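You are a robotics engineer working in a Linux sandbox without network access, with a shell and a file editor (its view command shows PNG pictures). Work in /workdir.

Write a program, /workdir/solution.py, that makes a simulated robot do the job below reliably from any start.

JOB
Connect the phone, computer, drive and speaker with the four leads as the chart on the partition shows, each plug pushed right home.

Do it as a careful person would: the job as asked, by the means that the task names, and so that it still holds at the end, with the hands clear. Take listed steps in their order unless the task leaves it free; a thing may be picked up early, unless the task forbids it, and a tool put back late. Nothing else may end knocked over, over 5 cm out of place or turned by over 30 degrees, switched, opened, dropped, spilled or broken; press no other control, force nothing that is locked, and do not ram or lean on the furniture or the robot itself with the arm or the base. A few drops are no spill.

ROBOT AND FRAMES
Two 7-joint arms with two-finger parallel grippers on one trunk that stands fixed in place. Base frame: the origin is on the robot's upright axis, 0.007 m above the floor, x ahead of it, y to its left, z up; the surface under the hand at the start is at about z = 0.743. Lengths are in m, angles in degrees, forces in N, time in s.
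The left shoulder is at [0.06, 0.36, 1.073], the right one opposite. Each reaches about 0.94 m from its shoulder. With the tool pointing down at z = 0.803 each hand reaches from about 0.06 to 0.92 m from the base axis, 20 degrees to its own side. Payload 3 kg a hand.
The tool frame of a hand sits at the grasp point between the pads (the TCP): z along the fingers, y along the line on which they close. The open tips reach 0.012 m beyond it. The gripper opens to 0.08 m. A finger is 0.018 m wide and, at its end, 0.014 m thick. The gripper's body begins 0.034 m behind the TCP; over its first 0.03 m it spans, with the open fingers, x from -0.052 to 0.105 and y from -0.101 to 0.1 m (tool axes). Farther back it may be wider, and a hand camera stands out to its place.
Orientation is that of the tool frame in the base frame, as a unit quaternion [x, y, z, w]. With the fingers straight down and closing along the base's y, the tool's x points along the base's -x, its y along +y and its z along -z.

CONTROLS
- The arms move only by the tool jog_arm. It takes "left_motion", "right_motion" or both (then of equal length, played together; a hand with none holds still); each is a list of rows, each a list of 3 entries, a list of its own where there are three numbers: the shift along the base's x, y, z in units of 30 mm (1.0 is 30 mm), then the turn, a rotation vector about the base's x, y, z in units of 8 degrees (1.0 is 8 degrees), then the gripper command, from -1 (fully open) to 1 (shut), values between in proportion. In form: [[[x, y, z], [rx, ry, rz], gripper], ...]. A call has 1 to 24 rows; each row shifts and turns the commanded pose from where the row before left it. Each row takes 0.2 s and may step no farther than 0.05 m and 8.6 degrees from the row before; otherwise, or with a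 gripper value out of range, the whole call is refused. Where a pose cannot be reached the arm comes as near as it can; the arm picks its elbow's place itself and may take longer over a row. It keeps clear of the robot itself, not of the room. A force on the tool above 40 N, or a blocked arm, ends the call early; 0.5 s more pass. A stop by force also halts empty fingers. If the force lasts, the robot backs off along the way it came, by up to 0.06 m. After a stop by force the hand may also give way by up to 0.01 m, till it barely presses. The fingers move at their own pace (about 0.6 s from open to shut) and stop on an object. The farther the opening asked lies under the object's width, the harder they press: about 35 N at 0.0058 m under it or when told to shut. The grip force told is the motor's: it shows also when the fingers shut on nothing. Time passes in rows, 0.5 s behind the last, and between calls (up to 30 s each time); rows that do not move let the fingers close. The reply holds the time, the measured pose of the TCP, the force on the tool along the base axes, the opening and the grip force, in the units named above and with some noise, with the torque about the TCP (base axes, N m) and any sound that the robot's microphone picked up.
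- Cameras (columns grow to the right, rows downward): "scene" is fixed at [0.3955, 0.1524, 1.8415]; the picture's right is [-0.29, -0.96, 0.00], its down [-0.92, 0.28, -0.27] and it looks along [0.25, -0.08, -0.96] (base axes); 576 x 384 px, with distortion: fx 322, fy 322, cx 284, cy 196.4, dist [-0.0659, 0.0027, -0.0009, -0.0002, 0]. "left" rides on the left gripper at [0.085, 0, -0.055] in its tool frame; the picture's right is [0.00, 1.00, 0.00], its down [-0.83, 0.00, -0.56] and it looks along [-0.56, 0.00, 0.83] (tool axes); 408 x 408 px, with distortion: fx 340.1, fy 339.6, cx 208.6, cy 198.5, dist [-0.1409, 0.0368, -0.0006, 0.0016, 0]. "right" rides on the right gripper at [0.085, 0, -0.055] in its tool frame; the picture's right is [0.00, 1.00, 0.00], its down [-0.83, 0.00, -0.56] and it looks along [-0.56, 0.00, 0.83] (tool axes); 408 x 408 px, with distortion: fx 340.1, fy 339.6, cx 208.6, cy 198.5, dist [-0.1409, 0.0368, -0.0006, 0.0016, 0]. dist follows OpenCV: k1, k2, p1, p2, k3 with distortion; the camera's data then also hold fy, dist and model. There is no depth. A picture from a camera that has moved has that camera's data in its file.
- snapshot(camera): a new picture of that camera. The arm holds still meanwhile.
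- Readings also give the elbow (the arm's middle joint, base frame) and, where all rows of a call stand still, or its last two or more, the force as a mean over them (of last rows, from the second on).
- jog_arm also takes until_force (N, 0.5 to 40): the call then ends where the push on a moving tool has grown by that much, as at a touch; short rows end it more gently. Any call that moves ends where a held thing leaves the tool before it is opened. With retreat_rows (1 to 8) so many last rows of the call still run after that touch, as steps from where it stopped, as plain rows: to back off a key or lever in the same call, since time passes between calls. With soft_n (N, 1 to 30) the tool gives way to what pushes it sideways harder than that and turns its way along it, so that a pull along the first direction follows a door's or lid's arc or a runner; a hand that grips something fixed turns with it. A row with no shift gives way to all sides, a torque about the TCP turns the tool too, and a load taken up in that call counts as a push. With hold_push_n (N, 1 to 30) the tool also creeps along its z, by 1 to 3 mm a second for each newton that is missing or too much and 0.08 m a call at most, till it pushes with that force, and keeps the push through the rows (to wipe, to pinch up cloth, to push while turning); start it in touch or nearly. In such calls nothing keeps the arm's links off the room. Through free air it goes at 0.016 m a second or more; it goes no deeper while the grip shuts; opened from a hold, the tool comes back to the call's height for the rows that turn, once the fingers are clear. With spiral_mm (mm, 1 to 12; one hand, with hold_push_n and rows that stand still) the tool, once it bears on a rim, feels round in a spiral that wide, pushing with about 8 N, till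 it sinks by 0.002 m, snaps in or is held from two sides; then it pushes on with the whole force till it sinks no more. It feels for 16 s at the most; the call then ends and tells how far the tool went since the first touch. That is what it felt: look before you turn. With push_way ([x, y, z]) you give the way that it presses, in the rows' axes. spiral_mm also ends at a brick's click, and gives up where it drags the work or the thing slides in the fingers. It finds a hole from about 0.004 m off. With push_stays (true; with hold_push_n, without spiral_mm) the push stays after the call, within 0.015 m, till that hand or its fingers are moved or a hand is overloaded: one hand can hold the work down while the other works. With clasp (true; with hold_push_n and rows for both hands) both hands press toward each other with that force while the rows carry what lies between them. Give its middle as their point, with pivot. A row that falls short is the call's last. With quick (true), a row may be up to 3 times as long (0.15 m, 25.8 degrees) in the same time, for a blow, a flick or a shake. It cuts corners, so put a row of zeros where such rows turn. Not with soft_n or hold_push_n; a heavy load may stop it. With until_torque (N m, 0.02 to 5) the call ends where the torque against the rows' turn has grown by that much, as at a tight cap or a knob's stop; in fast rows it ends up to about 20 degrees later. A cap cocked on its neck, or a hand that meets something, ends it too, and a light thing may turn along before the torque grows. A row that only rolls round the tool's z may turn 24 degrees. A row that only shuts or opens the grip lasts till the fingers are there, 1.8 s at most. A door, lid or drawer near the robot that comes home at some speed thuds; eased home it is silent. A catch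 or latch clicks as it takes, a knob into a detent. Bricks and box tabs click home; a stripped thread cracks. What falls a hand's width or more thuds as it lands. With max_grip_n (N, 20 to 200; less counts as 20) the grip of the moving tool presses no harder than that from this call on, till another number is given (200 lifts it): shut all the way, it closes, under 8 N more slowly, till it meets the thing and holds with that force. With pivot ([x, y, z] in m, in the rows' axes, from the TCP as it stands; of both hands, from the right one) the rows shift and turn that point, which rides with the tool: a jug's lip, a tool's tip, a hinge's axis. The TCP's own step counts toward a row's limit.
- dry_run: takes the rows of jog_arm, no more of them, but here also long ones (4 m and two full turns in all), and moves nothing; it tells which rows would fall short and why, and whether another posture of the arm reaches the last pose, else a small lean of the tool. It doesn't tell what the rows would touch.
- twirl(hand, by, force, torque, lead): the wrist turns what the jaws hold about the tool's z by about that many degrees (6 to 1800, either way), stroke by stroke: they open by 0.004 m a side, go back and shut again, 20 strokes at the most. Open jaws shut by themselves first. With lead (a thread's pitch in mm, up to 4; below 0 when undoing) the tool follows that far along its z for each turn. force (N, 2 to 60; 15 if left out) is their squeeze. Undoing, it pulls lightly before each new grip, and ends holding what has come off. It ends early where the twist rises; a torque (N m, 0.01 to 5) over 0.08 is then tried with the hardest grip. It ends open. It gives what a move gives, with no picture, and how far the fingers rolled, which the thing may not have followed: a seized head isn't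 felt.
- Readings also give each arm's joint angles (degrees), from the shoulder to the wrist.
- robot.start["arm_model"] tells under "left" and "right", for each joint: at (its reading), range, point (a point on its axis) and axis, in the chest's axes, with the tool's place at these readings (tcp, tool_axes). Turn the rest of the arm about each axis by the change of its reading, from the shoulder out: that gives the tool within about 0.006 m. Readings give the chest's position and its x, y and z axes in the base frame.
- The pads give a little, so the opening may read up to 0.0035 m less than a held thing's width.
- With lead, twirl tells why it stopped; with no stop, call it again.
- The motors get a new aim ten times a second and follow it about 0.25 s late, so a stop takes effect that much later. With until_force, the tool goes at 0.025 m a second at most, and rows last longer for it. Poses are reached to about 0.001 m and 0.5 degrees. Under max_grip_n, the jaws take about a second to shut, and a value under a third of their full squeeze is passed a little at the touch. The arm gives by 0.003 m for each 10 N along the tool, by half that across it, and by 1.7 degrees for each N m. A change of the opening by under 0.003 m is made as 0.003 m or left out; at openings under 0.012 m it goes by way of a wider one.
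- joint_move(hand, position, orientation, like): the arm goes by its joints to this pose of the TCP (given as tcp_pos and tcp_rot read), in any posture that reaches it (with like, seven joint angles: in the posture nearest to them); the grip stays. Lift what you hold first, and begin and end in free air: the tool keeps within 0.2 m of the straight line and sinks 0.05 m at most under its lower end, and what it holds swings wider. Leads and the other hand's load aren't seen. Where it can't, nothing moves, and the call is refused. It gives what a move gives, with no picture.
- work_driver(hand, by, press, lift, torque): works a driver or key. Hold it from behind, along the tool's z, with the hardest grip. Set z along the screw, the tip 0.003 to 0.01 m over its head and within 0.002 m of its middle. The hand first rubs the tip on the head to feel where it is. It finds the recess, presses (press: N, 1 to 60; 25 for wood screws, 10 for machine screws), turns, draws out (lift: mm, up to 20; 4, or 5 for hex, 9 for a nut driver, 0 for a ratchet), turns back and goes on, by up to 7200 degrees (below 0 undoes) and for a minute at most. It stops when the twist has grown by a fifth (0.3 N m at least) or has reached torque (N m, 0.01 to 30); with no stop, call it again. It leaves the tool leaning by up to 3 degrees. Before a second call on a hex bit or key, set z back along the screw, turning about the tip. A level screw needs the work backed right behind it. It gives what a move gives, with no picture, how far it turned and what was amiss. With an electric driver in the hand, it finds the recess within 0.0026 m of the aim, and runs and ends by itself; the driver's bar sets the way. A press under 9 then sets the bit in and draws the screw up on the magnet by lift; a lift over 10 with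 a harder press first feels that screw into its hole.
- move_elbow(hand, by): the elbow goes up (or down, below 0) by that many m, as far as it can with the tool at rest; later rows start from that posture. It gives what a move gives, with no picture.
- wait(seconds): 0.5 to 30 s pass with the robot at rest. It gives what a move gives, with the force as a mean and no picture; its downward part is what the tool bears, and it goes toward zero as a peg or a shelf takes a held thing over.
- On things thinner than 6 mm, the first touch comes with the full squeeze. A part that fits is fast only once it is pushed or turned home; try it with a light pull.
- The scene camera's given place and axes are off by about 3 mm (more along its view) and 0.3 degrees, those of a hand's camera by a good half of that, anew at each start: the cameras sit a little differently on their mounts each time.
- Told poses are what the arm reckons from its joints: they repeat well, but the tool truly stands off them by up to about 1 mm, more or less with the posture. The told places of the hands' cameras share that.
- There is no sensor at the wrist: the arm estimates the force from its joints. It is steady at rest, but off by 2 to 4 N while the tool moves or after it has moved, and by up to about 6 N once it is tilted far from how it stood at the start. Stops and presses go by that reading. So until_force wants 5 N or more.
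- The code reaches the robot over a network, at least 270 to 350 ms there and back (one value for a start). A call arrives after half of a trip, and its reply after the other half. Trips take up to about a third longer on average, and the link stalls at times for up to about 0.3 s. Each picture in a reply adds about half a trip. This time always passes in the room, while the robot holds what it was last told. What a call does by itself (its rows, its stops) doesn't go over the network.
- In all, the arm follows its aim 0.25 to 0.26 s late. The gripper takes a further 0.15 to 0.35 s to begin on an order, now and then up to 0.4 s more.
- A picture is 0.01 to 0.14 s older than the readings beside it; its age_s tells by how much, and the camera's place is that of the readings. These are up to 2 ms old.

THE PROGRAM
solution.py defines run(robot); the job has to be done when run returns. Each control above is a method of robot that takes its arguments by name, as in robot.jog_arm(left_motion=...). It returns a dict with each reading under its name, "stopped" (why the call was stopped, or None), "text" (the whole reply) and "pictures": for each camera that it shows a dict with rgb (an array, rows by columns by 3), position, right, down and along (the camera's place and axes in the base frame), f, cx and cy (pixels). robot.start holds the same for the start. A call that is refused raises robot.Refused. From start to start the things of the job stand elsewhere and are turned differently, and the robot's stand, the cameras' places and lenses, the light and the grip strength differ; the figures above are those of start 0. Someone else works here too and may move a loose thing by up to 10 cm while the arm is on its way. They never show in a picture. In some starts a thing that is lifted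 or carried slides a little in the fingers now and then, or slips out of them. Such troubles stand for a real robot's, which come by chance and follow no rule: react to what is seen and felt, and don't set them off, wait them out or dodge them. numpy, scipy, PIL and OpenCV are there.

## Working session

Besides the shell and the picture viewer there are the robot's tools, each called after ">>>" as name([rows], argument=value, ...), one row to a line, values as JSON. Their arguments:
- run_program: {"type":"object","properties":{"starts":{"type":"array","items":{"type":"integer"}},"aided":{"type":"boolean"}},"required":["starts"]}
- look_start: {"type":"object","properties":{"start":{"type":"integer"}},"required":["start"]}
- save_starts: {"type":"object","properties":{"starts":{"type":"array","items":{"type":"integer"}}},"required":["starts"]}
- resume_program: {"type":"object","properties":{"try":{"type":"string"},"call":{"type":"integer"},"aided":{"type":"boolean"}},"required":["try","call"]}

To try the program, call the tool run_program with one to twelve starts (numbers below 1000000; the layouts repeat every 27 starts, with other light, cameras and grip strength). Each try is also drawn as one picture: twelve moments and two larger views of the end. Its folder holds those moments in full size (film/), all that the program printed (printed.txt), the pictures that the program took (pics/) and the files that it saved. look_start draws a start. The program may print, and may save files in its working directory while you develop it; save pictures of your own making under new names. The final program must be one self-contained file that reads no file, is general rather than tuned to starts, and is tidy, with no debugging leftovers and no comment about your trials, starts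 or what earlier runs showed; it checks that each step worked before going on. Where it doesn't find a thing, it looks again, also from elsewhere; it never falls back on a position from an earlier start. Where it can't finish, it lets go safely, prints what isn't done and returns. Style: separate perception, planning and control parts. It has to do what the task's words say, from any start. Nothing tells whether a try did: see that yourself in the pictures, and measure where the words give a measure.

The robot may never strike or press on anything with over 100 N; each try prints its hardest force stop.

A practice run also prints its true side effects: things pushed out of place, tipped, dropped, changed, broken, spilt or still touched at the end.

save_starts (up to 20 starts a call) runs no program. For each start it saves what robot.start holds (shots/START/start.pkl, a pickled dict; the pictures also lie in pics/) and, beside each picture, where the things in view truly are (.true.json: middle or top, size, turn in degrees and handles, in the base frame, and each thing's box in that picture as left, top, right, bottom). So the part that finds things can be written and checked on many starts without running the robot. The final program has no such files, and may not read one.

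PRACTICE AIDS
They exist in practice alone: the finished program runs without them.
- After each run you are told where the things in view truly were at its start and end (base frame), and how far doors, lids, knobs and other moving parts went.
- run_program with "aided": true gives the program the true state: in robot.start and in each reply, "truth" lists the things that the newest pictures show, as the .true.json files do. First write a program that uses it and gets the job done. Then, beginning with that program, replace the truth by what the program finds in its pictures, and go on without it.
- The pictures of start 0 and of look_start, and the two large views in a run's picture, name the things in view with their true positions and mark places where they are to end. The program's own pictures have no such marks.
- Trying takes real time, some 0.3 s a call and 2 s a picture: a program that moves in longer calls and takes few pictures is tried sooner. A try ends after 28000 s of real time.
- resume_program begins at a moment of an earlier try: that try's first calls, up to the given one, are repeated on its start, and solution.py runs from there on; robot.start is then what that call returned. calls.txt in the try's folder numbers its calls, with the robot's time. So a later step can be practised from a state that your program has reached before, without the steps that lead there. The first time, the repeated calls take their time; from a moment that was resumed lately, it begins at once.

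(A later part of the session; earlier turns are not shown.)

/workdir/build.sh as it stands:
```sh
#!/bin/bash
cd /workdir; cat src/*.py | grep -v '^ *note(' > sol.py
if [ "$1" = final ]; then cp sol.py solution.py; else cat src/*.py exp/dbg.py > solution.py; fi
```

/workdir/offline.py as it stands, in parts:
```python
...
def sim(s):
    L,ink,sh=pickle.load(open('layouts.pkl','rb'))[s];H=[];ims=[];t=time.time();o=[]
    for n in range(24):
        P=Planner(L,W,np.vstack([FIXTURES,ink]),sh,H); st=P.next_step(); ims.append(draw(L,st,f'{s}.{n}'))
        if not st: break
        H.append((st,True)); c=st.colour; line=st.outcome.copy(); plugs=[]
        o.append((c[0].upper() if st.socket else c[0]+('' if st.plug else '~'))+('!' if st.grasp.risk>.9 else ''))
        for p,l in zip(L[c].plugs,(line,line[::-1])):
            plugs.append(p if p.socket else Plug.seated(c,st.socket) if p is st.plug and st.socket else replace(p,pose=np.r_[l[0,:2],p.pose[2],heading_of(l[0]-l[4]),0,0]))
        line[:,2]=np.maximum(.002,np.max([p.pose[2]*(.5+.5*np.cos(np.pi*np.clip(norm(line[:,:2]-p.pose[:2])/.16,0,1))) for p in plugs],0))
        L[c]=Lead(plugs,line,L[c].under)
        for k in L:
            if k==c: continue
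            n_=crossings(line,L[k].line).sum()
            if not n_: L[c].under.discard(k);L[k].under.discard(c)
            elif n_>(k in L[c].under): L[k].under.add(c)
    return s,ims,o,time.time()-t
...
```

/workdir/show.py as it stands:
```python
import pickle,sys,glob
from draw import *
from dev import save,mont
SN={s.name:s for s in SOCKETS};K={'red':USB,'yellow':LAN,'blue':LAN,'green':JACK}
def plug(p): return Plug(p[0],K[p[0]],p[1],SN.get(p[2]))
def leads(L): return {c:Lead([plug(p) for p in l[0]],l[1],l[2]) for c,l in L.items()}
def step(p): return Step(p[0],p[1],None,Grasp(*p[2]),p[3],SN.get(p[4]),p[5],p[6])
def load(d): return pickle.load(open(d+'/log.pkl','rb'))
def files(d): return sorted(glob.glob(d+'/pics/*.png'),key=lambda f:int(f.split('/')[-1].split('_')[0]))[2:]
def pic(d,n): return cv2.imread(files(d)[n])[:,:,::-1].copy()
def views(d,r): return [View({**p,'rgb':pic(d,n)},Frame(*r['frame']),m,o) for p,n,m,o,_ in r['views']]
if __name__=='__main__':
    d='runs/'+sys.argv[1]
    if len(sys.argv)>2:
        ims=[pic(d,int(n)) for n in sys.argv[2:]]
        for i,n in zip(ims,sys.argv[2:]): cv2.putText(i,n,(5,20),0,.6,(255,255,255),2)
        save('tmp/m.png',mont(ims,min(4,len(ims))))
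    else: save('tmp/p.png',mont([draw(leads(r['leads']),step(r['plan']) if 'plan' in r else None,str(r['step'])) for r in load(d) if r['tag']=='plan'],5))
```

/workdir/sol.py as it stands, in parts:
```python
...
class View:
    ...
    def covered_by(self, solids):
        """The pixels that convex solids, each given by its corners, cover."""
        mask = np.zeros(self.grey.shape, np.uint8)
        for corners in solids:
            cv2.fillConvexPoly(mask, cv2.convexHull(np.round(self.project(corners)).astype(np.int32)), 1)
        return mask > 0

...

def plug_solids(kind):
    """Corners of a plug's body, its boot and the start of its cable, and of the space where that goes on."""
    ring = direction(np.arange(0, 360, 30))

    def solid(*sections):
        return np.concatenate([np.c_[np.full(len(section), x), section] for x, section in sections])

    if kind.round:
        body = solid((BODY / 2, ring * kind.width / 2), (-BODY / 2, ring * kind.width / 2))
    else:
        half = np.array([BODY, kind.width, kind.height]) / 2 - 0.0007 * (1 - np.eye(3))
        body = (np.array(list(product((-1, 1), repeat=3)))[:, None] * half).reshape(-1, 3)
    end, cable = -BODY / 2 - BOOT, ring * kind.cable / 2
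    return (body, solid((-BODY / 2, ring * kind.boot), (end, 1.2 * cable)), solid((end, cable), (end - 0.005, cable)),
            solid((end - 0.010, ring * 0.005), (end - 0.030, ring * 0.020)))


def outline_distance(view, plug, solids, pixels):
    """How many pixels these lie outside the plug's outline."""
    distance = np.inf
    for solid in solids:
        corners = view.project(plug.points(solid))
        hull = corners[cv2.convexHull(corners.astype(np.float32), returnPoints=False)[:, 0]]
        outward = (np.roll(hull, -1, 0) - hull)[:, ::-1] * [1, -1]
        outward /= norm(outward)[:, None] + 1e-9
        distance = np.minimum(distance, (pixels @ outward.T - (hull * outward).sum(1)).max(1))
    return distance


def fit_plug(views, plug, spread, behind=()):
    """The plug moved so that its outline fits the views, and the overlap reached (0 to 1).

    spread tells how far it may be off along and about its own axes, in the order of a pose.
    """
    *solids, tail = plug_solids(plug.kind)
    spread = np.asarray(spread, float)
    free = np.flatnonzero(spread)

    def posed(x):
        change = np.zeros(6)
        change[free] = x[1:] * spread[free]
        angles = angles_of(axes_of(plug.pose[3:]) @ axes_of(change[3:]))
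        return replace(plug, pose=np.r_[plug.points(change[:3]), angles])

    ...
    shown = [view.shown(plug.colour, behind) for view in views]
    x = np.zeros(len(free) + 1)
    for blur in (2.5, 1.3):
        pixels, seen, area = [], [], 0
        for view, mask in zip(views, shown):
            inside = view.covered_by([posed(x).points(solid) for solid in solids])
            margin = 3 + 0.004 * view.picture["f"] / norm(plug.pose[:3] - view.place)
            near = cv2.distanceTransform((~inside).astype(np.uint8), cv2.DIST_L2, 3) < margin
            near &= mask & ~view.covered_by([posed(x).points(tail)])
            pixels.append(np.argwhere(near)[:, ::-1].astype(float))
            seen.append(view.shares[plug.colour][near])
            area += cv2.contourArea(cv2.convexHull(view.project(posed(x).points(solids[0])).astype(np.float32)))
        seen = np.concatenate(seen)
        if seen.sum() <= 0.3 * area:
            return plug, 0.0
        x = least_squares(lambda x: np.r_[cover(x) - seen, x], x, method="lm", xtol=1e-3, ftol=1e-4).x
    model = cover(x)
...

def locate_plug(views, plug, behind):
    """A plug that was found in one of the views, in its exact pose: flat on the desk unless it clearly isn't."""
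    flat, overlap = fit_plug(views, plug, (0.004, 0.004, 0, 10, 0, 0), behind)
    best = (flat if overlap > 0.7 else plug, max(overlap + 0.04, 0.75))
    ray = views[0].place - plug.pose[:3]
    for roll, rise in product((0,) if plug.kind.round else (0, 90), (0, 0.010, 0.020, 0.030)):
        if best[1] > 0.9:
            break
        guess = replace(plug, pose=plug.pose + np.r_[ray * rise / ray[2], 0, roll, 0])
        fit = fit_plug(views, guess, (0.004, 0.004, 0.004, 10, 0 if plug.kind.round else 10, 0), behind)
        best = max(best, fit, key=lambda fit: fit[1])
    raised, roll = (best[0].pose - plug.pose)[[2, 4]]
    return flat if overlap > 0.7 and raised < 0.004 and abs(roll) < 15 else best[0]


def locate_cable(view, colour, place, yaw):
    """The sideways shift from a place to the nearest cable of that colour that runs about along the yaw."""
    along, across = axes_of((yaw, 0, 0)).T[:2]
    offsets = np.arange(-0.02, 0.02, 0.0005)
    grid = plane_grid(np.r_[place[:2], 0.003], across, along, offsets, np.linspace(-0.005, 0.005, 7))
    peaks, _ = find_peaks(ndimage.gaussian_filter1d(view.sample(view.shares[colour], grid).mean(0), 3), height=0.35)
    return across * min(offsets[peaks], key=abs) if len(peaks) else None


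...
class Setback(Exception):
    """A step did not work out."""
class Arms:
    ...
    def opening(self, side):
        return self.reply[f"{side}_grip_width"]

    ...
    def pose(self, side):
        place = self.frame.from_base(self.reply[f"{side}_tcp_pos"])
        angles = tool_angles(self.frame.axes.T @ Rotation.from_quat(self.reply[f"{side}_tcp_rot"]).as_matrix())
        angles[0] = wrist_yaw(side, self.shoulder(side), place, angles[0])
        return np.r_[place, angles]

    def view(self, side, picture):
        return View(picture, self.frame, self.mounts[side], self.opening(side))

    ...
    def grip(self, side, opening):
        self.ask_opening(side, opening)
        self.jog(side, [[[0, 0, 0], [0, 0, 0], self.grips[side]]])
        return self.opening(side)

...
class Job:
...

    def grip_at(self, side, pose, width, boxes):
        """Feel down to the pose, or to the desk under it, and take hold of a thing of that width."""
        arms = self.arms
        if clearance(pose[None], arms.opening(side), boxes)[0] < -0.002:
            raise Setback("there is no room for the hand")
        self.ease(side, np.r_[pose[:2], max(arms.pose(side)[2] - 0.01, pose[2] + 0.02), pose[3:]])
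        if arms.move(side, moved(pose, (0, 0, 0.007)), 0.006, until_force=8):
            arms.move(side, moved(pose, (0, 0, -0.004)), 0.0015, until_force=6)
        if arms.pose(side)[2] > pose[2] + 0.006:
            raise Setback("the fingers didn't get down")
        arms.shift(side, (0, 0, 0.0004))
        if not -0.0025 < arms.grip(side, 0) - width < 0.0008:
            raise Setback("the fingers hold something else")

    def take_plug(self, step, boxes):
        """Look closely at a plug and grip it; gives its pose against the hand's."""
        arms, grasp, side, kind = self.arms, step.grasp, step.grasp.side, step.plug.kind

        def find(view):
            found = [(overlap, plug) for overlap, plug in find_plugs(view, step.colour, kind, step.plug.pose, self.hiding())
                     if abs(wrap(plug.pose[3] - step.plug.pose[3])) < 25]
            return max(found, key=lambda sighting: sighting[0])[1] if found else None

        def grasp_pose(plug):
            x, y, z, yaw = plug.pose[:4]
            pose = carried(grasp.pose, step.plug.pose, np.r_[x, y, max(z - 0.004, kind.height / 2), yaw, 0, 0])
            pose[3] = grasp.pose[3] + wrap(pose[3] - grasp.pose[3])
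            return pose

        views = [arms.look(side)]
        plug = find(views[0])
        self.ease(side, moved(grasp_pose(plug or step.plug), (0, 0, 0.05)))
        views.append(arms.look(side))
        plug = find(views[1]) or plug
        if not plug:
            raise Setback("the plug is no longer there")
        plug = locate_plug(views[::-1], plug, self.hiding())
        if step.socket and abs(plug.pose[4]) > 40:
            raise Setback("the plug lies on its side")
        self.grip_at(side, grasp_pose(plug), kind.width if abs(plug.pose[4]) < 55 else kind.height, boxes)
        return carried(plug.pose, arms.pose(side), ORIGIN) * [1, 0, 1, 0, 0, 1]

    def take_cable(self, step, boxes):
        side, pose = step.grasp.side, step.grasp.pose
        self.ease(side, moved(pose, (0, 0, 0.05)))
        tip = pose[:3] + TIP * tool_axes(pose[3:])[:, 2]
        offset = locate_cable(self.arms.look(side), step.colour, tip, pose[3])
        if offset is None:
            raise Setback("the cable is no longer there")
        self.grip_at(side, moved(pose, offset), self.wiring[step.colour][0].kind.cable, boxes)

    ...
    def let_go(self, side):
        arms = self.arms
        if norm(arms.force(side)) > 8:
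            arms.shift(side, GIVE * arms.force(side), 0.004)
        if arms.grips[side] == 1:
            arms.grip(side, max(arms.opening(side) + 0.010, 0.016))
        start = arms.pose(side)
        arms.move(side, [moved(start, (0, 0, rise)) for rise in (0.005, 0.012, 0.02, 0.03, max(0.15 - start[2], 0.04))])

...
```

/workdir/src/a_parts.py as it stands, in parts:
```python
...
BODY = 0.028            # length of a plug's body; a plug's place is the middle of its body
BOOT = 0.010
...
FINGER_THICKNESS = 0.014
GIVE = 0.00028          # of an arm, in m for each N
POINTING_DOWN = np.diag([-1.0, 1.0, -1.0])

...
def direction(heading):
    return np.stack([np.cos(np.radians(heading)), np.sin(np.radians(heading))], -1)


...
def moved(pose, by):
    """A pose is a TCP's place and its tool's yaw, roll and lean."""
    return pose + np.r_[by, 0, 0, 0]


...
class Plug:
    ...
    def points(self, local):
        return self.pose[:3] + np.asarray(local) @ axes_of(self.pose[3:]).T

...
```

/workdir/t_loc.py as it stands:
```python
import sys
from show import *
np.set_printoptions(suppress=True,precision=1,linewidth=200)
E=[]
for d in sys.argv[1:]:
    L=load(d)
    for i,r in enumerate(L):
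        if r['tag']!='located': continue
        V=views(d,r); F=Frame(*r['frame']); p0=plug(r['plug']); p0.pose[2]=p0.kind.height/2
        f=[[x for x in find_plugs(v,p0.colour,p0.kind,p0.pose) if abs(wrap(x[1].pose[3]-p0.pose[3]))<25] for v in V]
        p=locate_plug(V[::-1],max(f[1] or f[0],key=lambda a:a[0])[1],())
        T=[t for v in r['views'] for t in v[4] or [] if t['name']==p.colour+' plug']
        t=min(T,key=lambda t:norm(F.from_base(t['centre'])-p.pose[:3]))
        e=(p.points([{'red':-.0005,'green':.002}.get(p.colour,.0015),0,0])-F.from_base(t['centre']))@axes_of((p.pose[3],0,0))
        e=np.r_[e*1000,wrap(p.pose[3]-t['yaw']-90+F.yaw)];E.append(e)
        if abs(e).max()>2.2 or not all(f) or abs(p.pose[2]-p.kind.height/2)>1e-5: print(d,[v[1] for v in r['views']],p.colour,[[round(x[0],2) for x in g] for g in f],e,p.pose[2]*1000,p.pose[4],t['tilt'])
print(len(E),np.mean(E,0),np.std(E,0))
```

View /workdir/tmp/m.png

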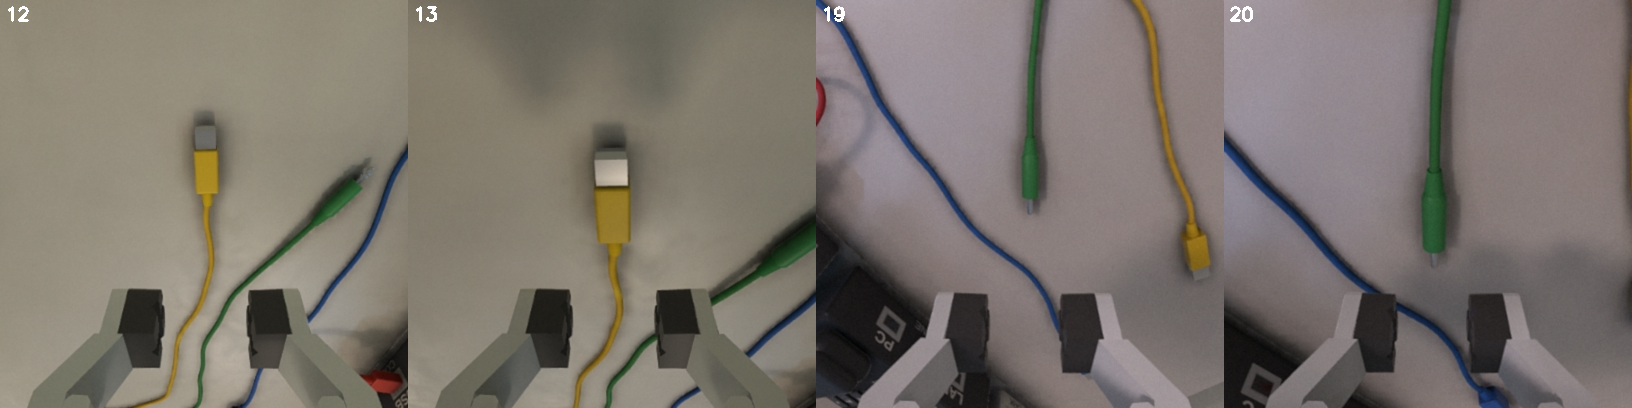

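```bash
cd /workdir && cat > ed.py <<'E'
def sub(path, old, new, count=1):
    path='/workdir/'+path if '/' in path else [p for p in __import__('glob').glob('/workdir/src/*.py') if p.split('/')[-1].startswith(path)][0]
    s=open(path).read(); assert old in s,(path,old[:60]); open(path,'w').write(s.replace(old,new,count))
def between(path, a, b, new):
    path=[p for p in __import__('glob').glob('/workdir/src/*.py') if p.split('/')[-1].startswith(path)][0]
    s=open(path).read(); i=s.index(a); j=s.index(b,i) if b else len(s); open(path,'w').write(s[:i]+new+s[j:])
E
python3 - <<'E'
from ed import *
between('c','def plug_solids','def outline_distance','''def plug_solids(kind):
    """Corners of a plug's nose, body, boot and the start of its cable, and of the space where that goes on."""
    ring, square = direction(np.arange(0, 360, 30)), np.array(list(product((-1, 1), repeat=2)))

    def solid(*sections):
        return np.concatenate([np.c_[np.full(len(section), x), section] for x, section in sections])

    if kind.round:
        body = solid((BODY / 2, ring * kind.width / 2), (-BODY / 2, ring * kind.width / 2))
    else:
        half = np.array([BODY, kind.width, kind.height]) / 2 - 0.0007 * (1 - np.eye(3))
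        body = (np.array(list(product((-1, 1), repeat=3)))[:, None] * half).reshape(-1, 3)
    nose = (ring if kind.round else square) * kind.hole
    end, cable = -BODY / 2 - BOOT, ring * kind.cable / 2
    return (solid((BODY / 2, nose), (BODY / 2 + kind.nose, nose)), body,
            solid((-BODY / 2, ring * kind.boot), (end, 1.2 * cable)), solid((end, cable), (end - 0.005, cable)),
            solid((end - 0.010, ring * 0.005), (end - 0.030, ring * 0.020)))


''')
sub('c',"    *solids, tail = plug_solids(plug.kind)","    nose, *solids, tail = plug_solids(plug.kind)")
sub('c',"            near &= mask & ~view.covered_by([posed(x).points(tail)])","""            nose_first = (view.place - plug.pose[:3])[:2] @ direction(plug.pose[3]) > BODY / 2
            near &= mask & ~view.covered_by([posed(x).points(solid) for solid in (tail, nose)[:1 + nose_first]])""")
between('c','def locate_plug','def locate_cable','''def locate_plug(views, plug, behind):
    """The exact pose of a plug that was found in one of the views: on the desk, unless it is clearly raised."""
    flat, overlap = fit_plug(views, plug, (0.004, 0.004, 0, 10, 0, 0), behind)
    best, best_overlap = flat if overlap > 0.7 else plug, max(overlap + 0.05, 0.75)
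    ray = views[0].place - plug.pose[:3]
    for rise in (0.005, 0.015, 0.025) if overlap < 0.85 else ():
        guess = replace(plug, pose=moved(plug.pose, ray * rise / ray[2]))
        raised, overlap = fit_plug(views, guess, (0.004, 0.004, 0.004, 10, 0, 0), behind)
        if overlap > best_overlap and raised.pose[2] > plug.pose[2] + 0.003:
            best, best_overlap = raised, overlap
    return best


''')
sub('f','''        if step.socket and abs(plug.pose[4]) > 40:
            raise Setback("the plug lies on its side")
        self.grip_at(side, grasp_pose(plug), kind.width if abs(plug.pose[4]) < 55 else kind.height, boxes)
''','''        self.grip_at(side, grasp_pose(plug), (kind.width, kind.height), boxes)
        if step.socket and not kind.round and arms.opening(side) < (kind.width + kind.height) / 2 - PAD_GIVE:
            raise Setback("the plug lies on its side")
''')
sub('f','''    def grip_at(self, side, pose, width, boxes):
        """Feel down to the pose, or to the desk under it, and take hold of a thing of that width."""''','''    def grip_at(self, side, pose, widths, boxes):
        """Feel down to the pose, or to the desk under it, and take hold of a thing of one of those widths."""''')
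sub('f',"        if not -0.0025 < arms.grip(side, 0) - width < 0.0008:","        if np.abs(arms.grip(side, 0) + PAD_GIVE - np.array(widths)).min() > 0.0016:")
sub('f',"self.wiring[step.colour][0].kind.cable, boxes)","[self.wiring[step.colour][0].kind.cable], boxes)")
sub('a',"GIVE = 0.00028          # of an arm, in m for each N\n","PAD_GIVE = 0.0009       # the opening reads so much less than a held thing's width\nARM_GIVE = 0.00028      # in m for each N\n")
sub('f',"side, GIVE *","side, ARM_GIVE *")
E
./build.sh; python3 t_loc.py runs/012_start2 runs/012_start25; sed -i 's/Planner(L,W,np.vstack(\[FIXTURES,ink\]),sh,H)/Planner(L,W,ink,sh,H)/' offline.py; python3 offline.py "[25,3]"
```

```text
runs/012_start2 [19, 20] green [[0.89], [0.92]] [-0.  -2.2  0.7 -0.2] 5.0 0.0 90
33 [-0.4  0.2  0.5 -0.3] [0.7 1.  0.3 0.9]
25 9 r~ B R R G G B Y Y 18s
3 13 g~ y r~ R r B b B G G R! Y Y 32s
11.0
```

>>> run_program(starts=[108,109,111,112,113,114,115,116,117,120], aided=true)

```text
start 108: the program ran to its end; ended at 815 s after 358 calls; force stops 0; side effects: none; picture: runs/013_start108/film.png
truly, at the start (base frame, m): yellow lead middle [0.59, 0.187, 0.748]; yellow plug middle [0.522, 0.367, 0.749], turned 19.0 degrees; yellow plug middle [0.648, 0.004, 0.749], turned -167.0 degrees; green lead middle [0.513, 0.021, 0.746]; green plug middle [0.524, 0.213, 0.748], turned -6.0 degrees; green plug middle [0.465, -0.163, 0.748], turned 159.0 degrees; blue lead middle [0.606, 0.128, 0.748]; blue plug middle [0.64, 0.31, 0.749], turned 19.0 degrees; blue plug middle [0.572, -0.059, 0.749], turned 178.0 degrees; red lead middle [0.614, 0.031, 0.746]; red plug middle [0.622, 0.221, 0.748], turned -1.0 degrees; red plug middle [0.608, -0.159, 0.748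], turned -179.0 degrees; ink cartridge middle [0.587, -0.222, 0.774], turned -87.0 degrees; ink cartridge middle [0.586, -0.256, 0.774], turned 93.0 degrees; ink cartridge middle [0.59, -0.29, 0.774], turned -87.0 degrees; cartridge holder middle [0.588, -0.273, 0.752], turned -87.0 degrees
truly, at the end (base frame, m): green lead middle [0.582, -0.073, 0.76]; green plug middle [0.677, 0.013, 0.77], turned 93.0 degrees; green plug middle [0.685, -0.146, 0.77], turned 92.0 degrees; blue lead middle [0.569, 0.17, 0.759]; blue plug middle [0.666, 0.218, 0.77], turned -87.0 degrees; blue plug middle [0.67, 0.132, 0.77], turned -87.0 degrees; red lead middle [0.579, 0.004, 0.755]; red plug middle [0.671, 0.09, 0.77], turned -87.0 degrees; red plug middle [0.678, -0.06, 0.77], turned -87.0 degrees
b~ r~ R! r~ r~ g R Y Y R G B B G real 787 cpu 72

start 109: the program ran to its end; ended at 1176 s after 530 calls; force stops 0; side effects: none; picture: runs/013_start109/film.png
truly, at the start (base frame, m): yellow lead middle [0.517, 0.052, 0.746]; yellow plug middle [0.464, 0.218, 0.748], turned 0.0 degrees; yellow plug middle [0.484, -0.121, 0.748], turned 146.0 degrees; green lead middle [0.525, 0.091, 0.744]; green plug middle [0.529, 0.277, 0.747], turned 9.0 degrees; green plug middle [0.437, -0.068, 0.747], turned 136.0 degrees; blue lead middle [0.665, 0.183, 0.745]; blue plug middle [0.656, 0.375, 0.748], turned 1.0 degrees; blue plug middle [0.673, -0.009, 0.748], turned 178.0 degrees; red lead middle [0.625, 0.019, 0.744]; red plug middle [0.621, 0.192, 0.747], turned 37.0 degrees; red plug middle [0.546, -0.15, 0.747], turned 152.0 degrees; ink cartridge middle [0.56, -0.246, 0.773], turned -93.0 degrees; ink cartridge middle [0.555, -0.28, 0.773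], turned 87.0 degrees; ink cartridge middle [0.556, -0.315, 0.773], turned -93.0 degrees; cartridge holder middle [0.556, -0.297, 0.75], turned -93.0 degrees
truly, at the end (base frame, m): green lead middle [0.571, -0.093, 0.757]; green plug middle [0.673, -0.023, 0.769], turned -93.0 degrees; green plug middle [0.666, -0.182, 0.769], turned -93.0 degrees; blue lead middle [0.585, 0.143, 0.756]; blue plug middle [0.686, 0.182, 0.769], turned -93.0 degrees; blue plug middle [0.681, 0.097, 0.769], turned -93.0 degrees; red lead middle [0.576, -0.018, 0.755]; red plug middle [0.677, 0.055, 0.769], turned -93.0 degrees; red plug middle [0.668, -0.095, 0.768], turned -93.0 degrees
r y g~ R G b~ b~ B b G r b R B Y Y P P P P P P real 981 cpu 111

start 111: the program ran to its end; ended at 789 s after 331 calls; force stops 0; side effects: none; picture: runs/013_start111/film.png
truly, at the start (base frame, m): yellow lead middle [0.505, 0.007, 0.749]; yellow plug middle [0.454, 0.19, 0.752], turned 14.0 degrees; yellow plug middle [0.501, -0.179, 0.752], turned 161.0 degrees; green lead middle [0.663, 0.112, 0.75]; green plug middle [0.701, 0.298, 0.751], turned -7.0 degrees; green plug middle [0.599, -0.065, 0.752], turned 176.0 degrees; blue lead middle [0.668, 0.119, 0.75]; blue plug middle [0.672, 0.311, 0.752], turned 2.0 degrees; blue plug middle [0.659, -0.074, 0.752], turned 176.0 degrees; red lead middle [0.726, 0.001, 0.748]; red plug middle [0.745, 0.19, 0.751], turned -6.0 degrees; red plug middle [0.706, -0.189, 0.751], turned 174.0 degrees; ink cartridge middle [0.652, -0.252, 0.776], turned -93.0 degrees; ink cartridge middle [0.647, -0.285, 0.776], turned 87.0 degrees; ink cartridge middle [0.648, -0.319, 0.776], turned -93.0 degrees; cartridge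 holder middle [0.648, -0.302, 0.754], turned -93.0 degrees
truly, at the end (base frame, m): green lead middle [0.663, -0.089, 0.762]; green plug middle [0.764, -0.026, 0.772], turned -93.0 degrees; green plug middle [0.757, -0.185, 0.773], turned -93.0 degrees; blue lead middle [0.672, 0.133, 0.76]; blue plug middle [0.774, 0.179, 0.773], turned -93.0 degrees; blue plug middle [0.77, 0.093, 0.773], turned -93.0 degrees; red lead middle [0.666, -0.024, 0.759]; red plug middle [0.766, 0.051, 0.773], turned -92.0 degrees; red plug middle [0.758, -0.098, 0.772], turned -92.0 degrees
g~ r~ y R b g G b~ b~ G R B B Y Y real 753 cpu 74

start 112: the program ran to its end; ended at 813 s after 370 calls; force stops 0; side effects: none; picture: runs/013_start112/film.png
truly, at the start (base frame, m): yellow lead middle [0.488, 0.039, 0.753]; yellow plug middle [0.557, 0.208, 0.756], turned -34.0 degrees; yellow plug middle [0.531, -0.127, 0.756], turned -135.0 degrees; green lead middle [0.583, 0.12, 0.752]; green plug middle [0.653, 0.278, 0.755], turned -45.0 degrees; green plug middle [0.61, -0.059, 0.755], turned -164.0 degrees; blue lead middle [0.724, 0.085, 0.754]; blue plug middle [0.786, 0.265, 0.756], turned -17.0 degrees; blue plug middle [0.714, -0.092, 0.756], turned -163.0 degrees; red lead middle [0.688, 0.001, 0.752]; red plug middle [0.711, 0.19, 0.755], turned -9.0 degrees; red plug middle [0.648, -0.185, 0.755], turned 158.0 degrees; ink cartridge middle [0.625, -0.273, 0.783], turned -97.0 degrees; ink cartridge middle [0.618, -0.309, 0.783], turned 83.0 degrees; ink cartridge middle [0.616, -0.346, 0.783], turned -97.0 degrees; cartridge holder middle [0.617, -0.327, 0.759], turned -97.0 degrees
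truly, at the end (base frame, m): yellow lead middle [0.686, 0.265, 0.763]; yellow plug middle [0.785, 0.213, 0.776], turned -97.0 degrees; green lead middle [0.646, -0.136, 0.766]; green plug middle [0.753, -0.061, 0.777], turned 83.0 degrees; green plug middle [0.734, -0.219, 0.777], turned 83.0 degrees; blue lead middle [0.673, 0.111, 0.764]; blue plug middle [0.776, 0.144, 0.777], turned -97.0 degrees; blue plug middle [0.766, 0.058, 0.777], turned -97.0 degrees; red lead middle [0.654, -0.052, 0.764]; red plug middle [0.759, 0.017, 0.777], turned -97.0 degrees; red plug middle [0.741, -0.132, 0.777], turned -96.0 degrees
r g~ G b~! b~! b~ B R! R G r B R Y Y real 753 cpu 78

start 113: the program ran to its end; ended at 804 s after 378 calls; force stops 1, the hardest at 40 N; side effects: none; picture: runs/013_start113/film.png
truly, at the start (base frame, m): yellow lead middle [0.404, -0.003, 0.748]; yellow plug middle [0.49, 0.139, 0.751], turned -63.0 degrees; yellow plug middle [0.446, -0.176, 0.751], turned -152.0 degrees; green lead middle [0.617, 0.115, 0.748]; green plug middle [0.628, 0.306, 0.75], turned 3.0 degrees; green plug middle [0.558, -0.062, 0.75], turned 148.0 degrees; blue lead middle [0.523, 0.092, 0.748]; blue plug middle [0.6, 0.266, 0.751], turned -26.0 degrees; blue plug middle [0.511, -0.093, 0.751], turned -166.0 degrees; red lead middle [0.64, -0.007, 0.748]; red plug middle [0.672, 0.178, 0.75], turned -13.0 degrees; red plug middle [0.642, -0.19, 0.75], turned 179.0 degrees; ink cartridge middle [0.567, -0.286, 0.78], turned -93.0 degrees; ink cartridge middle [0.561, -0.324, 0.78], turned 87.0 degrees; ink cartridge middle [0.562, -0.363, 0.78], turned -93.0 degrees; ink cartridge middle [0.557, -0.401, 0.78], turned 87.0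 degrees
truly, at the end (base frame, m): yellow lead middle [0.594, 0.252, 0.758]; yellow plug middle [0.7, 0.285, 0.772], turned -94.0 degrees; yellow plug middle [0.695, 0.206, 0.771], turned -93.0 degrees; green lead middle [0.578, -0.138, 0.76]; green plug middle [0.68, -0.069, 0.772], turned -93.0 degrees; green plug middle [0.671, -0.228, 0.772], turned -93.0 degrees; blue lead middle [0.587, 0.097, 0.759]; blue plug middle [0.691, 0.136, 0.772], turned -92.0 degrees; blue plug middle [0.687, 0.051, 0.772], turned -93.0 degrees; red lead middle [0.582, -0.071, 0.758]; red plug middle [0.682, 0.009, 0.772], turned -93.0 degrees; red plug middle [0.674, -0.14, 0.772], turned -93.0 degrees
g G R! R! r~ R R b~ G B B Y Y real 739 cpu 66

start 114: the program ran to its end; ended at 1499 s after 697 calls; force stops 0; side effects: none; picture: runs/013_start114/film.png
truly, at the start (base frame, m): yellow lead middle [0.57, 0.157, 0.745]; yellow plug middle [0.641, 0.334, 0.748], turned -27.0 degrees; yellow plug middle [0.507, -0.025, 0.748], turned 168.0 degrees; green lead middle [0.585, 0.04, 0.746]; green plug middle [0.511, 0.216, 0.747], turned 16.0 degrees; green plug middle [0.643, -0.138, 0.747], turned 179.0 degrees; blue lead middle [0.724, 0.093, 0.745]; blue plug middle [0.746, 0.278, 0.748], turned -24.0 degrees; blue plug middle [0.737, -0.098, 0.748], turned -178.0 degrees; red lead middle [0.697, -0.007, 0.745]; red plug middle [0.727, 0.181, 0.747], turned -10.0 degrees; red plug middle [0.667, -0.195, 0.747], turned 171.0 degrees; ink cartridge middle [0.624, -0.275, 0.775], turned -94.0 degrees; ink cartridge middle [0.618, -0.31, 0.775], turned 86.0 degrees; ink cartridge middle [0.618, -0.347, 0.775], turned -94.0 degrees; cartridge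 holder middle [0.618, -0.328, 0.751], turned -94.0 degrees
truly, at the end (base frame, m): yellow lead middle [0.66, 0.264, 0.756]; yellow plug middle [0.767, 0.298, 0.769], turned -96.0 degrees; yellow plug middle [0.76, 0.22, 0.769], turned -96.0 degrees; green lead middle [0.637, -0.132, 0.755]; green plug middle [0.742, -0.056, 0.769], turned -95.0 degrees; green plug middle [0.73, -0.214, 0.769], turned -94.0 degrees; blue lead middle [0.651, 0.111, 0.756]; blue plug middle [0.756, 0.15, 0.769], turned -95.0 degrees; blue plug middle [0.75, 0.063, 0.769], turned -94.0 degrees; red lead middle [0.643, -0.047, 0.756]; red plug middle [0.744, 0.022, 0.769], turned -95.0 degrees; red plug middle [0.734, -0.128, 0.769], turned -93.0 degrees
r B r~ B r~ g g g Y G Y G R R! r~ r~ R! r~ R P P P P P P P P P real 1467 cpu 120

start 115: the program ran to its end; ended at 994 s after 417 calls; force stops 0; side effects: none; picture: runs/013_start115/film.png
truly, at the start (base frame, m): yellow lead middle [0.523, 0.036, 0.746]; yellow plug middle [0.572, 0.217, 0.749], turned -37.0 degrees; yellow plug middle [0.48, -0.15, 0.749], turned 159.0 degrees; green lead middle [0.556, -0.054, 0.745]; green plug middle [0.588, 0.134, 0.748], turned -4.0 degrees; green plug middle [0.529, -0.232, 0.748], turned -166.0 degrees; blue lead middle [0.659, 0.054, 0.746]; blue plug middle [0.632, 0.237, 0.749], turned 33.0 degrees; blue plug middle [0.635, -0.134, 0.749], turned 169.0 degrees; red lead middle [0.721, 0.055, 0.745]; red plug middle [0.717, 0.241, 0.748], turned 0.0 degrees; red plug middle [0.677, -0.126, 0.748], turned 153.0 degrees; ink cartridge middle [0.616, -0.313, 0.774], turned -96.0 degrees; ink cartridge middle [0.609, -0.346, 0.774], turned 84.0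 degrees; ink cartridge middle [0.609, -0.38, 0.774], turned -96.0 degrees; cartridge holder middle [0.609, -0.363, 0.751], turned -96.0 degrees
truly, at the end (base frame, m): yellow lead middle [0.666, 0.216, 0.756]; yellow plug middle [0.773, 0.259, 0.77], turned -95.0 degrees; yellow plug middle [0.766, 0.181, 0.77], turned -95.0 degrees; green lead middle [0.637, -0.157, 0.758]; green plug middle [0.739, -0.093, 0.77], turned -96.0 degrees; green plug middle [0.723, -0.252, 0.77], turned -95.0 degrees; blue lead middle [0.655, 0.084, 0.757]; blue plug middle [0.759, 0.111, 0.77], turned -95.0 degrees; blue plug middle [0.75, 0.026, 0.77], turned -95.0 degrees; red lead middle [0.641, -0.091, 0.756]; red plug middle [0.744, -0.016, 0.77], turned -96.0 degrees; red plug middle [0.73, -0.165, 0.77], turned -96.0 degrees
r~! b~ b b r~ R G b~! b~ g~ y R G Y Y b B b~ b B real 905 cpu 91

start 116: the program ran to its end; ended at 893 s after 413 calls; force stops 0; side effects: none; picture: runs/013_start116/film.png
truly, at the start (base frame, m): yellow lead middle [0.649, 0.097, 0.749]; yellow plug middle [0.675, 0.285, 0.753], turned -16.0 degrees; yellow plug middle [0.632, -0.094, 0.755], turned -178.0 degrees; green lead middle [0.465, -0.038, 0.749]; green plug middle [0.515, 0.143, 0.752], turned -24.0 degrees; green plug middle [0.503, -0.215, 0.752], turned -141.0 degrees; blue lead middle [0.529, 0.163, 0.749]; blue plug middle [0.543, 0.351, 0.753], turned 8.0 degrees; blue plug middle [0.544, -0.006, 0.753], turned -129.0 degrees; red lead middle [0.614, -0.003, 0.75]; red plug middle [0.597, 0.185, 0.751], turned 5.0 degrees; red plug middle [0.651, -0.182, 0.753], turned -171.0 degrees; ink cartridge middle [0.547, -0.284, 0.778], turned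 -94.0 degrees; ink cartridge middle [0.541, -0.319, 0.778], turned 86.0 degrees; ink cartridge middle [0.542, -0.354, 0.778], turned -94.0 degrees; ink cartridge middle [0.537, -0.389, 0.778], turned 86.0 degrees
truly, at the end (base frame, m): yellow lead middle [0.581, 0.251, 0.76]; yellow plug middle [0.687, 0.29, 0.773], turned -94.0 degrees; yellow plug middle [0.682, 0.212, 0.774], turned -93.0 degrees; green lead middle [0.56, -0.131, 0.761]; green plug middle [0.663, -0.063, 0.773], turned -94.0 degrees; green plug middle [0.653, -0.222, 0.773], turned -94.0 degrees; blue lead middle [0.572, 0.111, 0.76]; blue plug middle [0.677, 0.142, 0.773], turned -94.0 degrees; blue plug middle [0.671, 0.056, 0.773], turned -94.0 degrees; red lead middle [0.568, -0.067, 0.759]; red plug middle [0.666, 0.015, 0.774], turned -94.0 degrees; red plug middle [0.656, -0.135, 0.773], turned -94.0 degrees; ink cartridge middle [0.537, -0.389, 0.778], turned 86.0 degrees; ink cartridge middle [0.542, -0.354, 0.778], turned -94.0 degrees
r~ R! g~ y! R G y~ Y r b r~ r Y R B B G real 833 cpu 90

start 117: the program ran to its end; ended at 1010 s after 427 calls; force stops 0; side effects: none; picture: runs/013_start117/film.png
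truly, at the start (base frame, m): yellow lead middle [0.669, 0.155, 0.753]; yellow plug middle [0.697, 0.338, 0.757], turned -24.0 degrees; yellow plug middle [0.571, 0.029, 0.757], turned 103.0 degrees; green lead middle [0.721, -0.072, 0.754]; green plug middle [0.73, 0.119, 0.756], turned -10.0 degrees; green plug middle [0.684, -0.244, 0.756], turned 121.0 degrees; blue lead middle [0.712, 0.165, 0.756]; blue plug middle [0.752, 0.35, 0.757], turned -6.0 degrees; blue plug middle [0.646, -0.013, 0.757], turned 166.0 degrees; red lead middle [0.721, 0.038, 0.755]; red plug middle [0.699, 0.225, 0.756], turned -1.0 degrees; red plug middle [0.744, -0.144, 0.755], turned 171.0 degrees; ink cartridge middle [0.634, -0.278, 0.785], turned -94.0 degrees; ink cartridge middle [0.628, -0.315, 0.785], turned 86.0 degrees; ink cartridge middle [0.628, -0.353, 0.785], turned -94.0 degrees; cartridge holder middle [0.628, -0.334, 0.76], turned -94.0 degrees
truly, at the end (base frame, m): yellow lead middle [0.672, 0.257, 0.763]; yellow plug middle [0.779, 0.291, 0.778], turned -94.0 degrees; yellow plug middle [0.772, 0.213, 0.777], turned -94.0 degrees; green lead middle [0.648, -0.136, 0.765]; green plug middle [0.752, -0.062, 0.777], turned -94.0 degrees; green plug middle [0.74, -0.22, 0.777], turned -95.0 degrees; blue lead middle [0.663, 0.107, 0.766]; blue plug middle [0.767, 0.144, 0.778], turned -94.0 degrees; blue plug middle [0.761, 0.058, 0.777], turned -93.0 degrees; red lead middle [0.653, -0.057, 0.764]; red plug middle [0.754, 0.016, 0.778], turned -94.0 degrees; red plug middle [0.744, -0.133, 0.777], turned -94.0 degrees
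g~ r~ y~ Y R G b B R G b y b y Y b b b b B real 923 cpu 88

start 120: the program ran to its end; ended at 919 s after 406 calls; force stops 0; side effects: none; picture: runs/013_start120/film.png
truly, at the start (base frame, m): yellow lead middle [0.416, 0.057, 0.746]; yellow plug middle [0.507, 0.212, 0.749], turned -52.0 degrees; yellow plug middle [0.409, -0.126, 0.749], turned 172.0 degrees; green lead middle [0.526, -0.019, 0.746]; green plug middle [0.502, 0.172, 0.748], turned 16.0 degrees; green plug middle [0.556, -0.209, 0.748], turned -163.0 degrees; blue lead middle [0.585, 0.065, 0.746]; blue plug middle [0.608, 0.256, 0.749], turned -10.0 degrees; blue plug middle [0.554, -0.125, 0.749], turned 170.0 degrees; red lead middle [0.597, 0.078, 0.749]; red plug middle [0.661, 0.254, 0.748], turned -28.0 degrees; red plug middle [0.606, -0.1, 0.749], turned -154.0 degrees; ink cartridge middle [0.543, -0.294, 0.779], turned -93.0 degrees; ink cartridge middle [0.537, -0.333, 0.779], turned 87.0 degrees; ink cartridge middle [0.538, -0.371, 0.779], turned -93.0 degrees; cartridge holder middle [0.538, -0.352, 0.753], turned -93.0 degrees
truly, at the end (base frame, m): yellow lead middle [0.572, 0.231, 0.757]; yellow plug middle [0.678, 0.275, 0.77], turned -93.0 degrees; yellow plug middle [0.673, 0.198, 0.77], turned -93.0 degrees; green lead middle [0.555, -0.145, 0.757]; green plug middle [0.657, -0.078, 0.77], turned -94.0 degrees; green plug middle [0.648, -0.236, 0.77], turned -93.0 degrees; blue lead middle [0.565, 0.087, 0.758]; blue plug middle [0.669, 0.128, 0.771], turned -93.0 degrees; blue plug middle [0.664, 0.042, 0.77], turned -93.0 degrees; red lead middle [0.558, -0.074, 0.759]; red plug middle [0.659, 0.001, 0.771], turned -93.0 degrees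; red plug middle [0.65, -0.15, 0.77], turned -93.0 degrees; ink cartridge middle [0.538, -0.371, 0.779], turned -93.0 degrees; ink cartridge middle [0.537, -0.333, 0.779], turned 87.0 degrees; ink cartridge middle [0.533, -0.41, 0.779], turned 87.0 degrees
g~ R! r~ r~ G r~ g r~ B B G Y R Y R real 852 cpu 82
```

```bash
cd /workdir && for s in 108 112 113 114 115 116 120; do echo == $s; grep -A1 "PRINT" runs/013_start$s/log.txt | grep -v '^--' | cut -c1-190; done; for s in 109 114; do grep "inspect" runs/013_start$s/log.txt | head -8 | sed "s/[{}']//g;s/name://;s/inspect//" | tr '\n' ' '; echo; grep -A3 "press" runs/013_start$s/log.txt | head -4; done; grep -h inspect runs/013_start*/log.txt | sed 's/.*out.: //;s/}//' | tr '\n' ' '; grep -h tuck runs/013_start108/log.txt | head -4; grep -h "elbow" runs/013_start*/log.txt | sed 's/.*elbow//' | sort -n | tail -3; grep -c "survey" runs/013_start*/log.txt
```

```text
== 108
PRINT red lead: the plug didn't go in; looking again
  at [-85.9 -71.5  39.   -0.1   0.1  10.1] [-0.5  0.4  0.5] 0.016 None [43.7, 45.5, -5.7, 98.4, -5.9, 29.0, 47.5]
== 112
PRINT blue lead: the fingers hold something else; looking again
  at [-57.5 149.8  17.1  48.4  -7.2  11.8] [ 1.1 -0.2  2.4] 0.0 None [30.1, 66.5, 7.6, 62.2, -18.7, 40.0, 3.2]
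PRINT blue lead: the hand met something or lost its hold; looking again
  at [-77.  188.   42.6  64.   -5.6  12.3] [-1.9 -0.9 -0.2] 0.0 stopped in row 6 (left hand): the held thing left the tool; the commanded pose is now the measured one [37.4, 45.7, -18.2, 99.
PRINT red lead: the plug didn't go in; looking again
  at [-86.2 -71.4  37.6   0.4  -0.    9.7] [1.4 1.  0.7] 0.0161 None [20.3, 39.8, 0.8, 108.4, -12.5, 23.7, 38.4]
== 113
PRINT red lead: the plug didn't go in; looking again
  at [-86.6 -70.4  39.1  -0.1  -0.4  10.2] [ 1.9 -2.1  0.3] 0.0158 None [51.5, 52.1, -9.9, 86.0, 1.9, 34.5, 41.5]
PRINT red lead: the plug didn't go in; looking again
  at [-85.4 -70.3  34.8  -0.    0.    9.6] [ 1.3 -0.2 -0.1] 0.0161 None [45.9, 52.6, -3.3, 84.7, -6.4, 35.7, 46.0]
== 114
PRINT red lead: the plug didn't go in; looking again
  at [-86.5  79.2  34.8  -0.2  -0.1  10.2] [0.1 0.3 0.7] 0.016 None [37.9, 51.4, -5.7, 88.1, -3.9, 32.9, 42.5]
PRINT red lead: the plug didn't go in; looking again
  at [-85.8  78.2  34.2   0.    0.    9.6] [ 0.1  2.4 -0.3] 0.016 None [34.7, 51.4, -2.1, 87.7, -7.6, 33.5, 44.2]
== 115
PRINT red lead: the fingers hold something else; looking again
  at [-42.2 117.4  19.9 -82.4   0.3  12.6] [-1.8  1.6  0.7] 0.0 None [6.6, 59.2, 23.6, 80.7, -13.8, 38.3, -59.0]
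PRINT blue lead: the fingers hold something else; looking again
  at [-153.4  102.5   15.8   97.2   -0.1    0.1] [1.  0.5 1.5] 0.0 None [13.1, 50.6, 23.9, 96.0, -29.2, 39.7, -39.6]
== 116
PRINT red lead: the plug didn't go in; looking again
  at [-84.6 -70.4  36.3   0.1   0.2  10.2] [ 3.9 -0.4  2.2] 0.0163 None [44.4, 49.4, -0.9, 90.2, -11.0, 33.3, 49.3]
PRINT yellow lead: the fingers didn't get down; looking again
  at [-28.2 336.8  27.6  75.7 -10.   -0.1] [0.4 0.2 1.3] 0.0194 stopped in row 6 (left hand): the force on the tool changed by as much as was asked; the commanded pose now lies on the row's 
== 120
PRINT red lead: the plug didn't go in; looking again
  at [-85.9 -72.   39.3   0.1  -0.2  10.5] [-0.5  2.3 -1.2] 0.0162 None [53.2, 50.7, -9.5, 88.9, 0.3, 33.2, 44.2]
   [99]  network B, out: 0.0    [99]  phone LAN, out: -0.3    [99]  phone PC, out: 0.0    [100]  computer LAN, out: 0.0    [100]  computer USB, out: -0.2    [100]  computer OUT, out: -2.9    [101]  drive USB, out: -0.3    [101]  speaker IN, out: -0.7 
  press  {'name': 'computer OUT'}
  push  {'short': 1.6} [-3.7  0.4  0.3]  True
  push  {'short': -1.8} [-5.4  0.9  2. ]  True
  inspect [104] {'name': 'network B', 'out': 0.0}
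   [103]  network B, out: -0.7    [103]  phone LAN, out: -10.4    [103]  phone PC, out: 0.0    [104]  computer LAN, out: 0.0    [104]  computer USB, out: 0.0    [104]  computer OUT, out: 0.0    [105]  drive USB, out: 0.0    [105]  speaker IN, out: 0.0 
  press  {'name': 'phone LAN'}
  push  {'short': 6.9} [-4.4  1.3  1.2]  True
  push  {'short': 4.7} [-5.9  1.5  0.4]  True
  press  {'name': 'phone LAN'}
0.0 -0.3 0.0 0.0 0.0 0.0 0.0 0.0 0.0 -0.3 0.0 0.0 -0.2 -2.9 -0.3 -0.7 0.0 -0.4 0.0 -0.0 -0.1 -2.8 -0.3 -0.6 0.0 -0.3 0.0 -0.4 -0.6 -3.2 -0.3 -0.8 0.0 -0.2 0.0 0.0 -0.3 -2.6 -0.3 -0.7 0.0 -0.5 -0.1 -0.1 -0.3 -2.7 -0.1 -0.5 0.0 -0.2 0.0 -0.4 -0.8 -2.8 0.0 -0.3 -0.1 -0.5 -0.1 -0.1 -0.5 -2.3 -0.0 -0.3 -0.6 -0.6 -0.0 -0.6 -0.8 -0.9 -0.2 -0.0 0.0 0.0 0.0 0.0 -0.0 -0.2 -0.1 -0.4 0.0 -0.7 -1.0 0.0 -0.0 -0.2 0.0 -0.9 -0.7 -10.4 0.0 0.0 0.0 0.0 0.0 0.0 -0.9 -4.3 0.0 0.0 -0.5 0.0 0.0 0.0 -1.1 -3.8 0.0 0.0 -0.3 0.0 -0.0 0.0 -0.9 -3.0 0.0 0.0 -0.4 0.0 -0.3 0.0 -1.0 -2.8 0.0 0.0 -0.0 0.0 0.0 0.0 -1.0 -2.0 0.0 0.0 -0.2 0.0 0.0 0.0 0.0 0.0 0.0 -0.3 -0.6 -0.8 -0.3 -0.4 0.0 0.0 0.0 -0.3 -0.7 -1.6 -0.6 -0.9 0.0 -0.3 0.0 -0.4 -1.6 -1.2 -0.2 -0.7 -0.0 -0.2 0.0 0.0 -0.1 -0.2 -0.6 -0.8   tuck  {'was': '[  1.9  12.4   4.3 132.9  -4.1  27.1  12.4]', 'now': '[11.0, 12.3, -4.6, 133.1, -0.1, 26.8, 9.6]'}
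  tuck  {'was': '[ 27.1  26.7   4.  109.6  -9.1  37.3  35. ]', 'now': '[20.1, 27.1, 11.5, 109.6, -14.6, 37.6, 38.6]'}
  tuck  {'was': '[ 39.2 -15.8 -27.6 125.6  -3.1  82.6  16.9]', 'now': '[19.4, -14.0, -9.4, 125.6, 1.1, 82.7, 12.9]'}
  tuck  {'was': '[ 25.9 -14.1 -15.3 125.1  -0.2  83.1  14. ]', 'now': '[16.5, -13.6, -6.5, 125.0, 1.7, 83.1, 12.3]'}
 0.37
 0.37
 0.38
runs/013_start108/log.txt:5
runs/013_start109/log.txt:13
runs/013_start111/log.txt:0
runs/013_start112/log.txt:0
runs/013_start113/log.txt:0
runs/013_start114/log.txt:9
runs/013_start115/log.txt:0
runs/013_start116/log.txt:0
runs/013_start117/log.txt:1
runs/013_start120/log.txt:7
```

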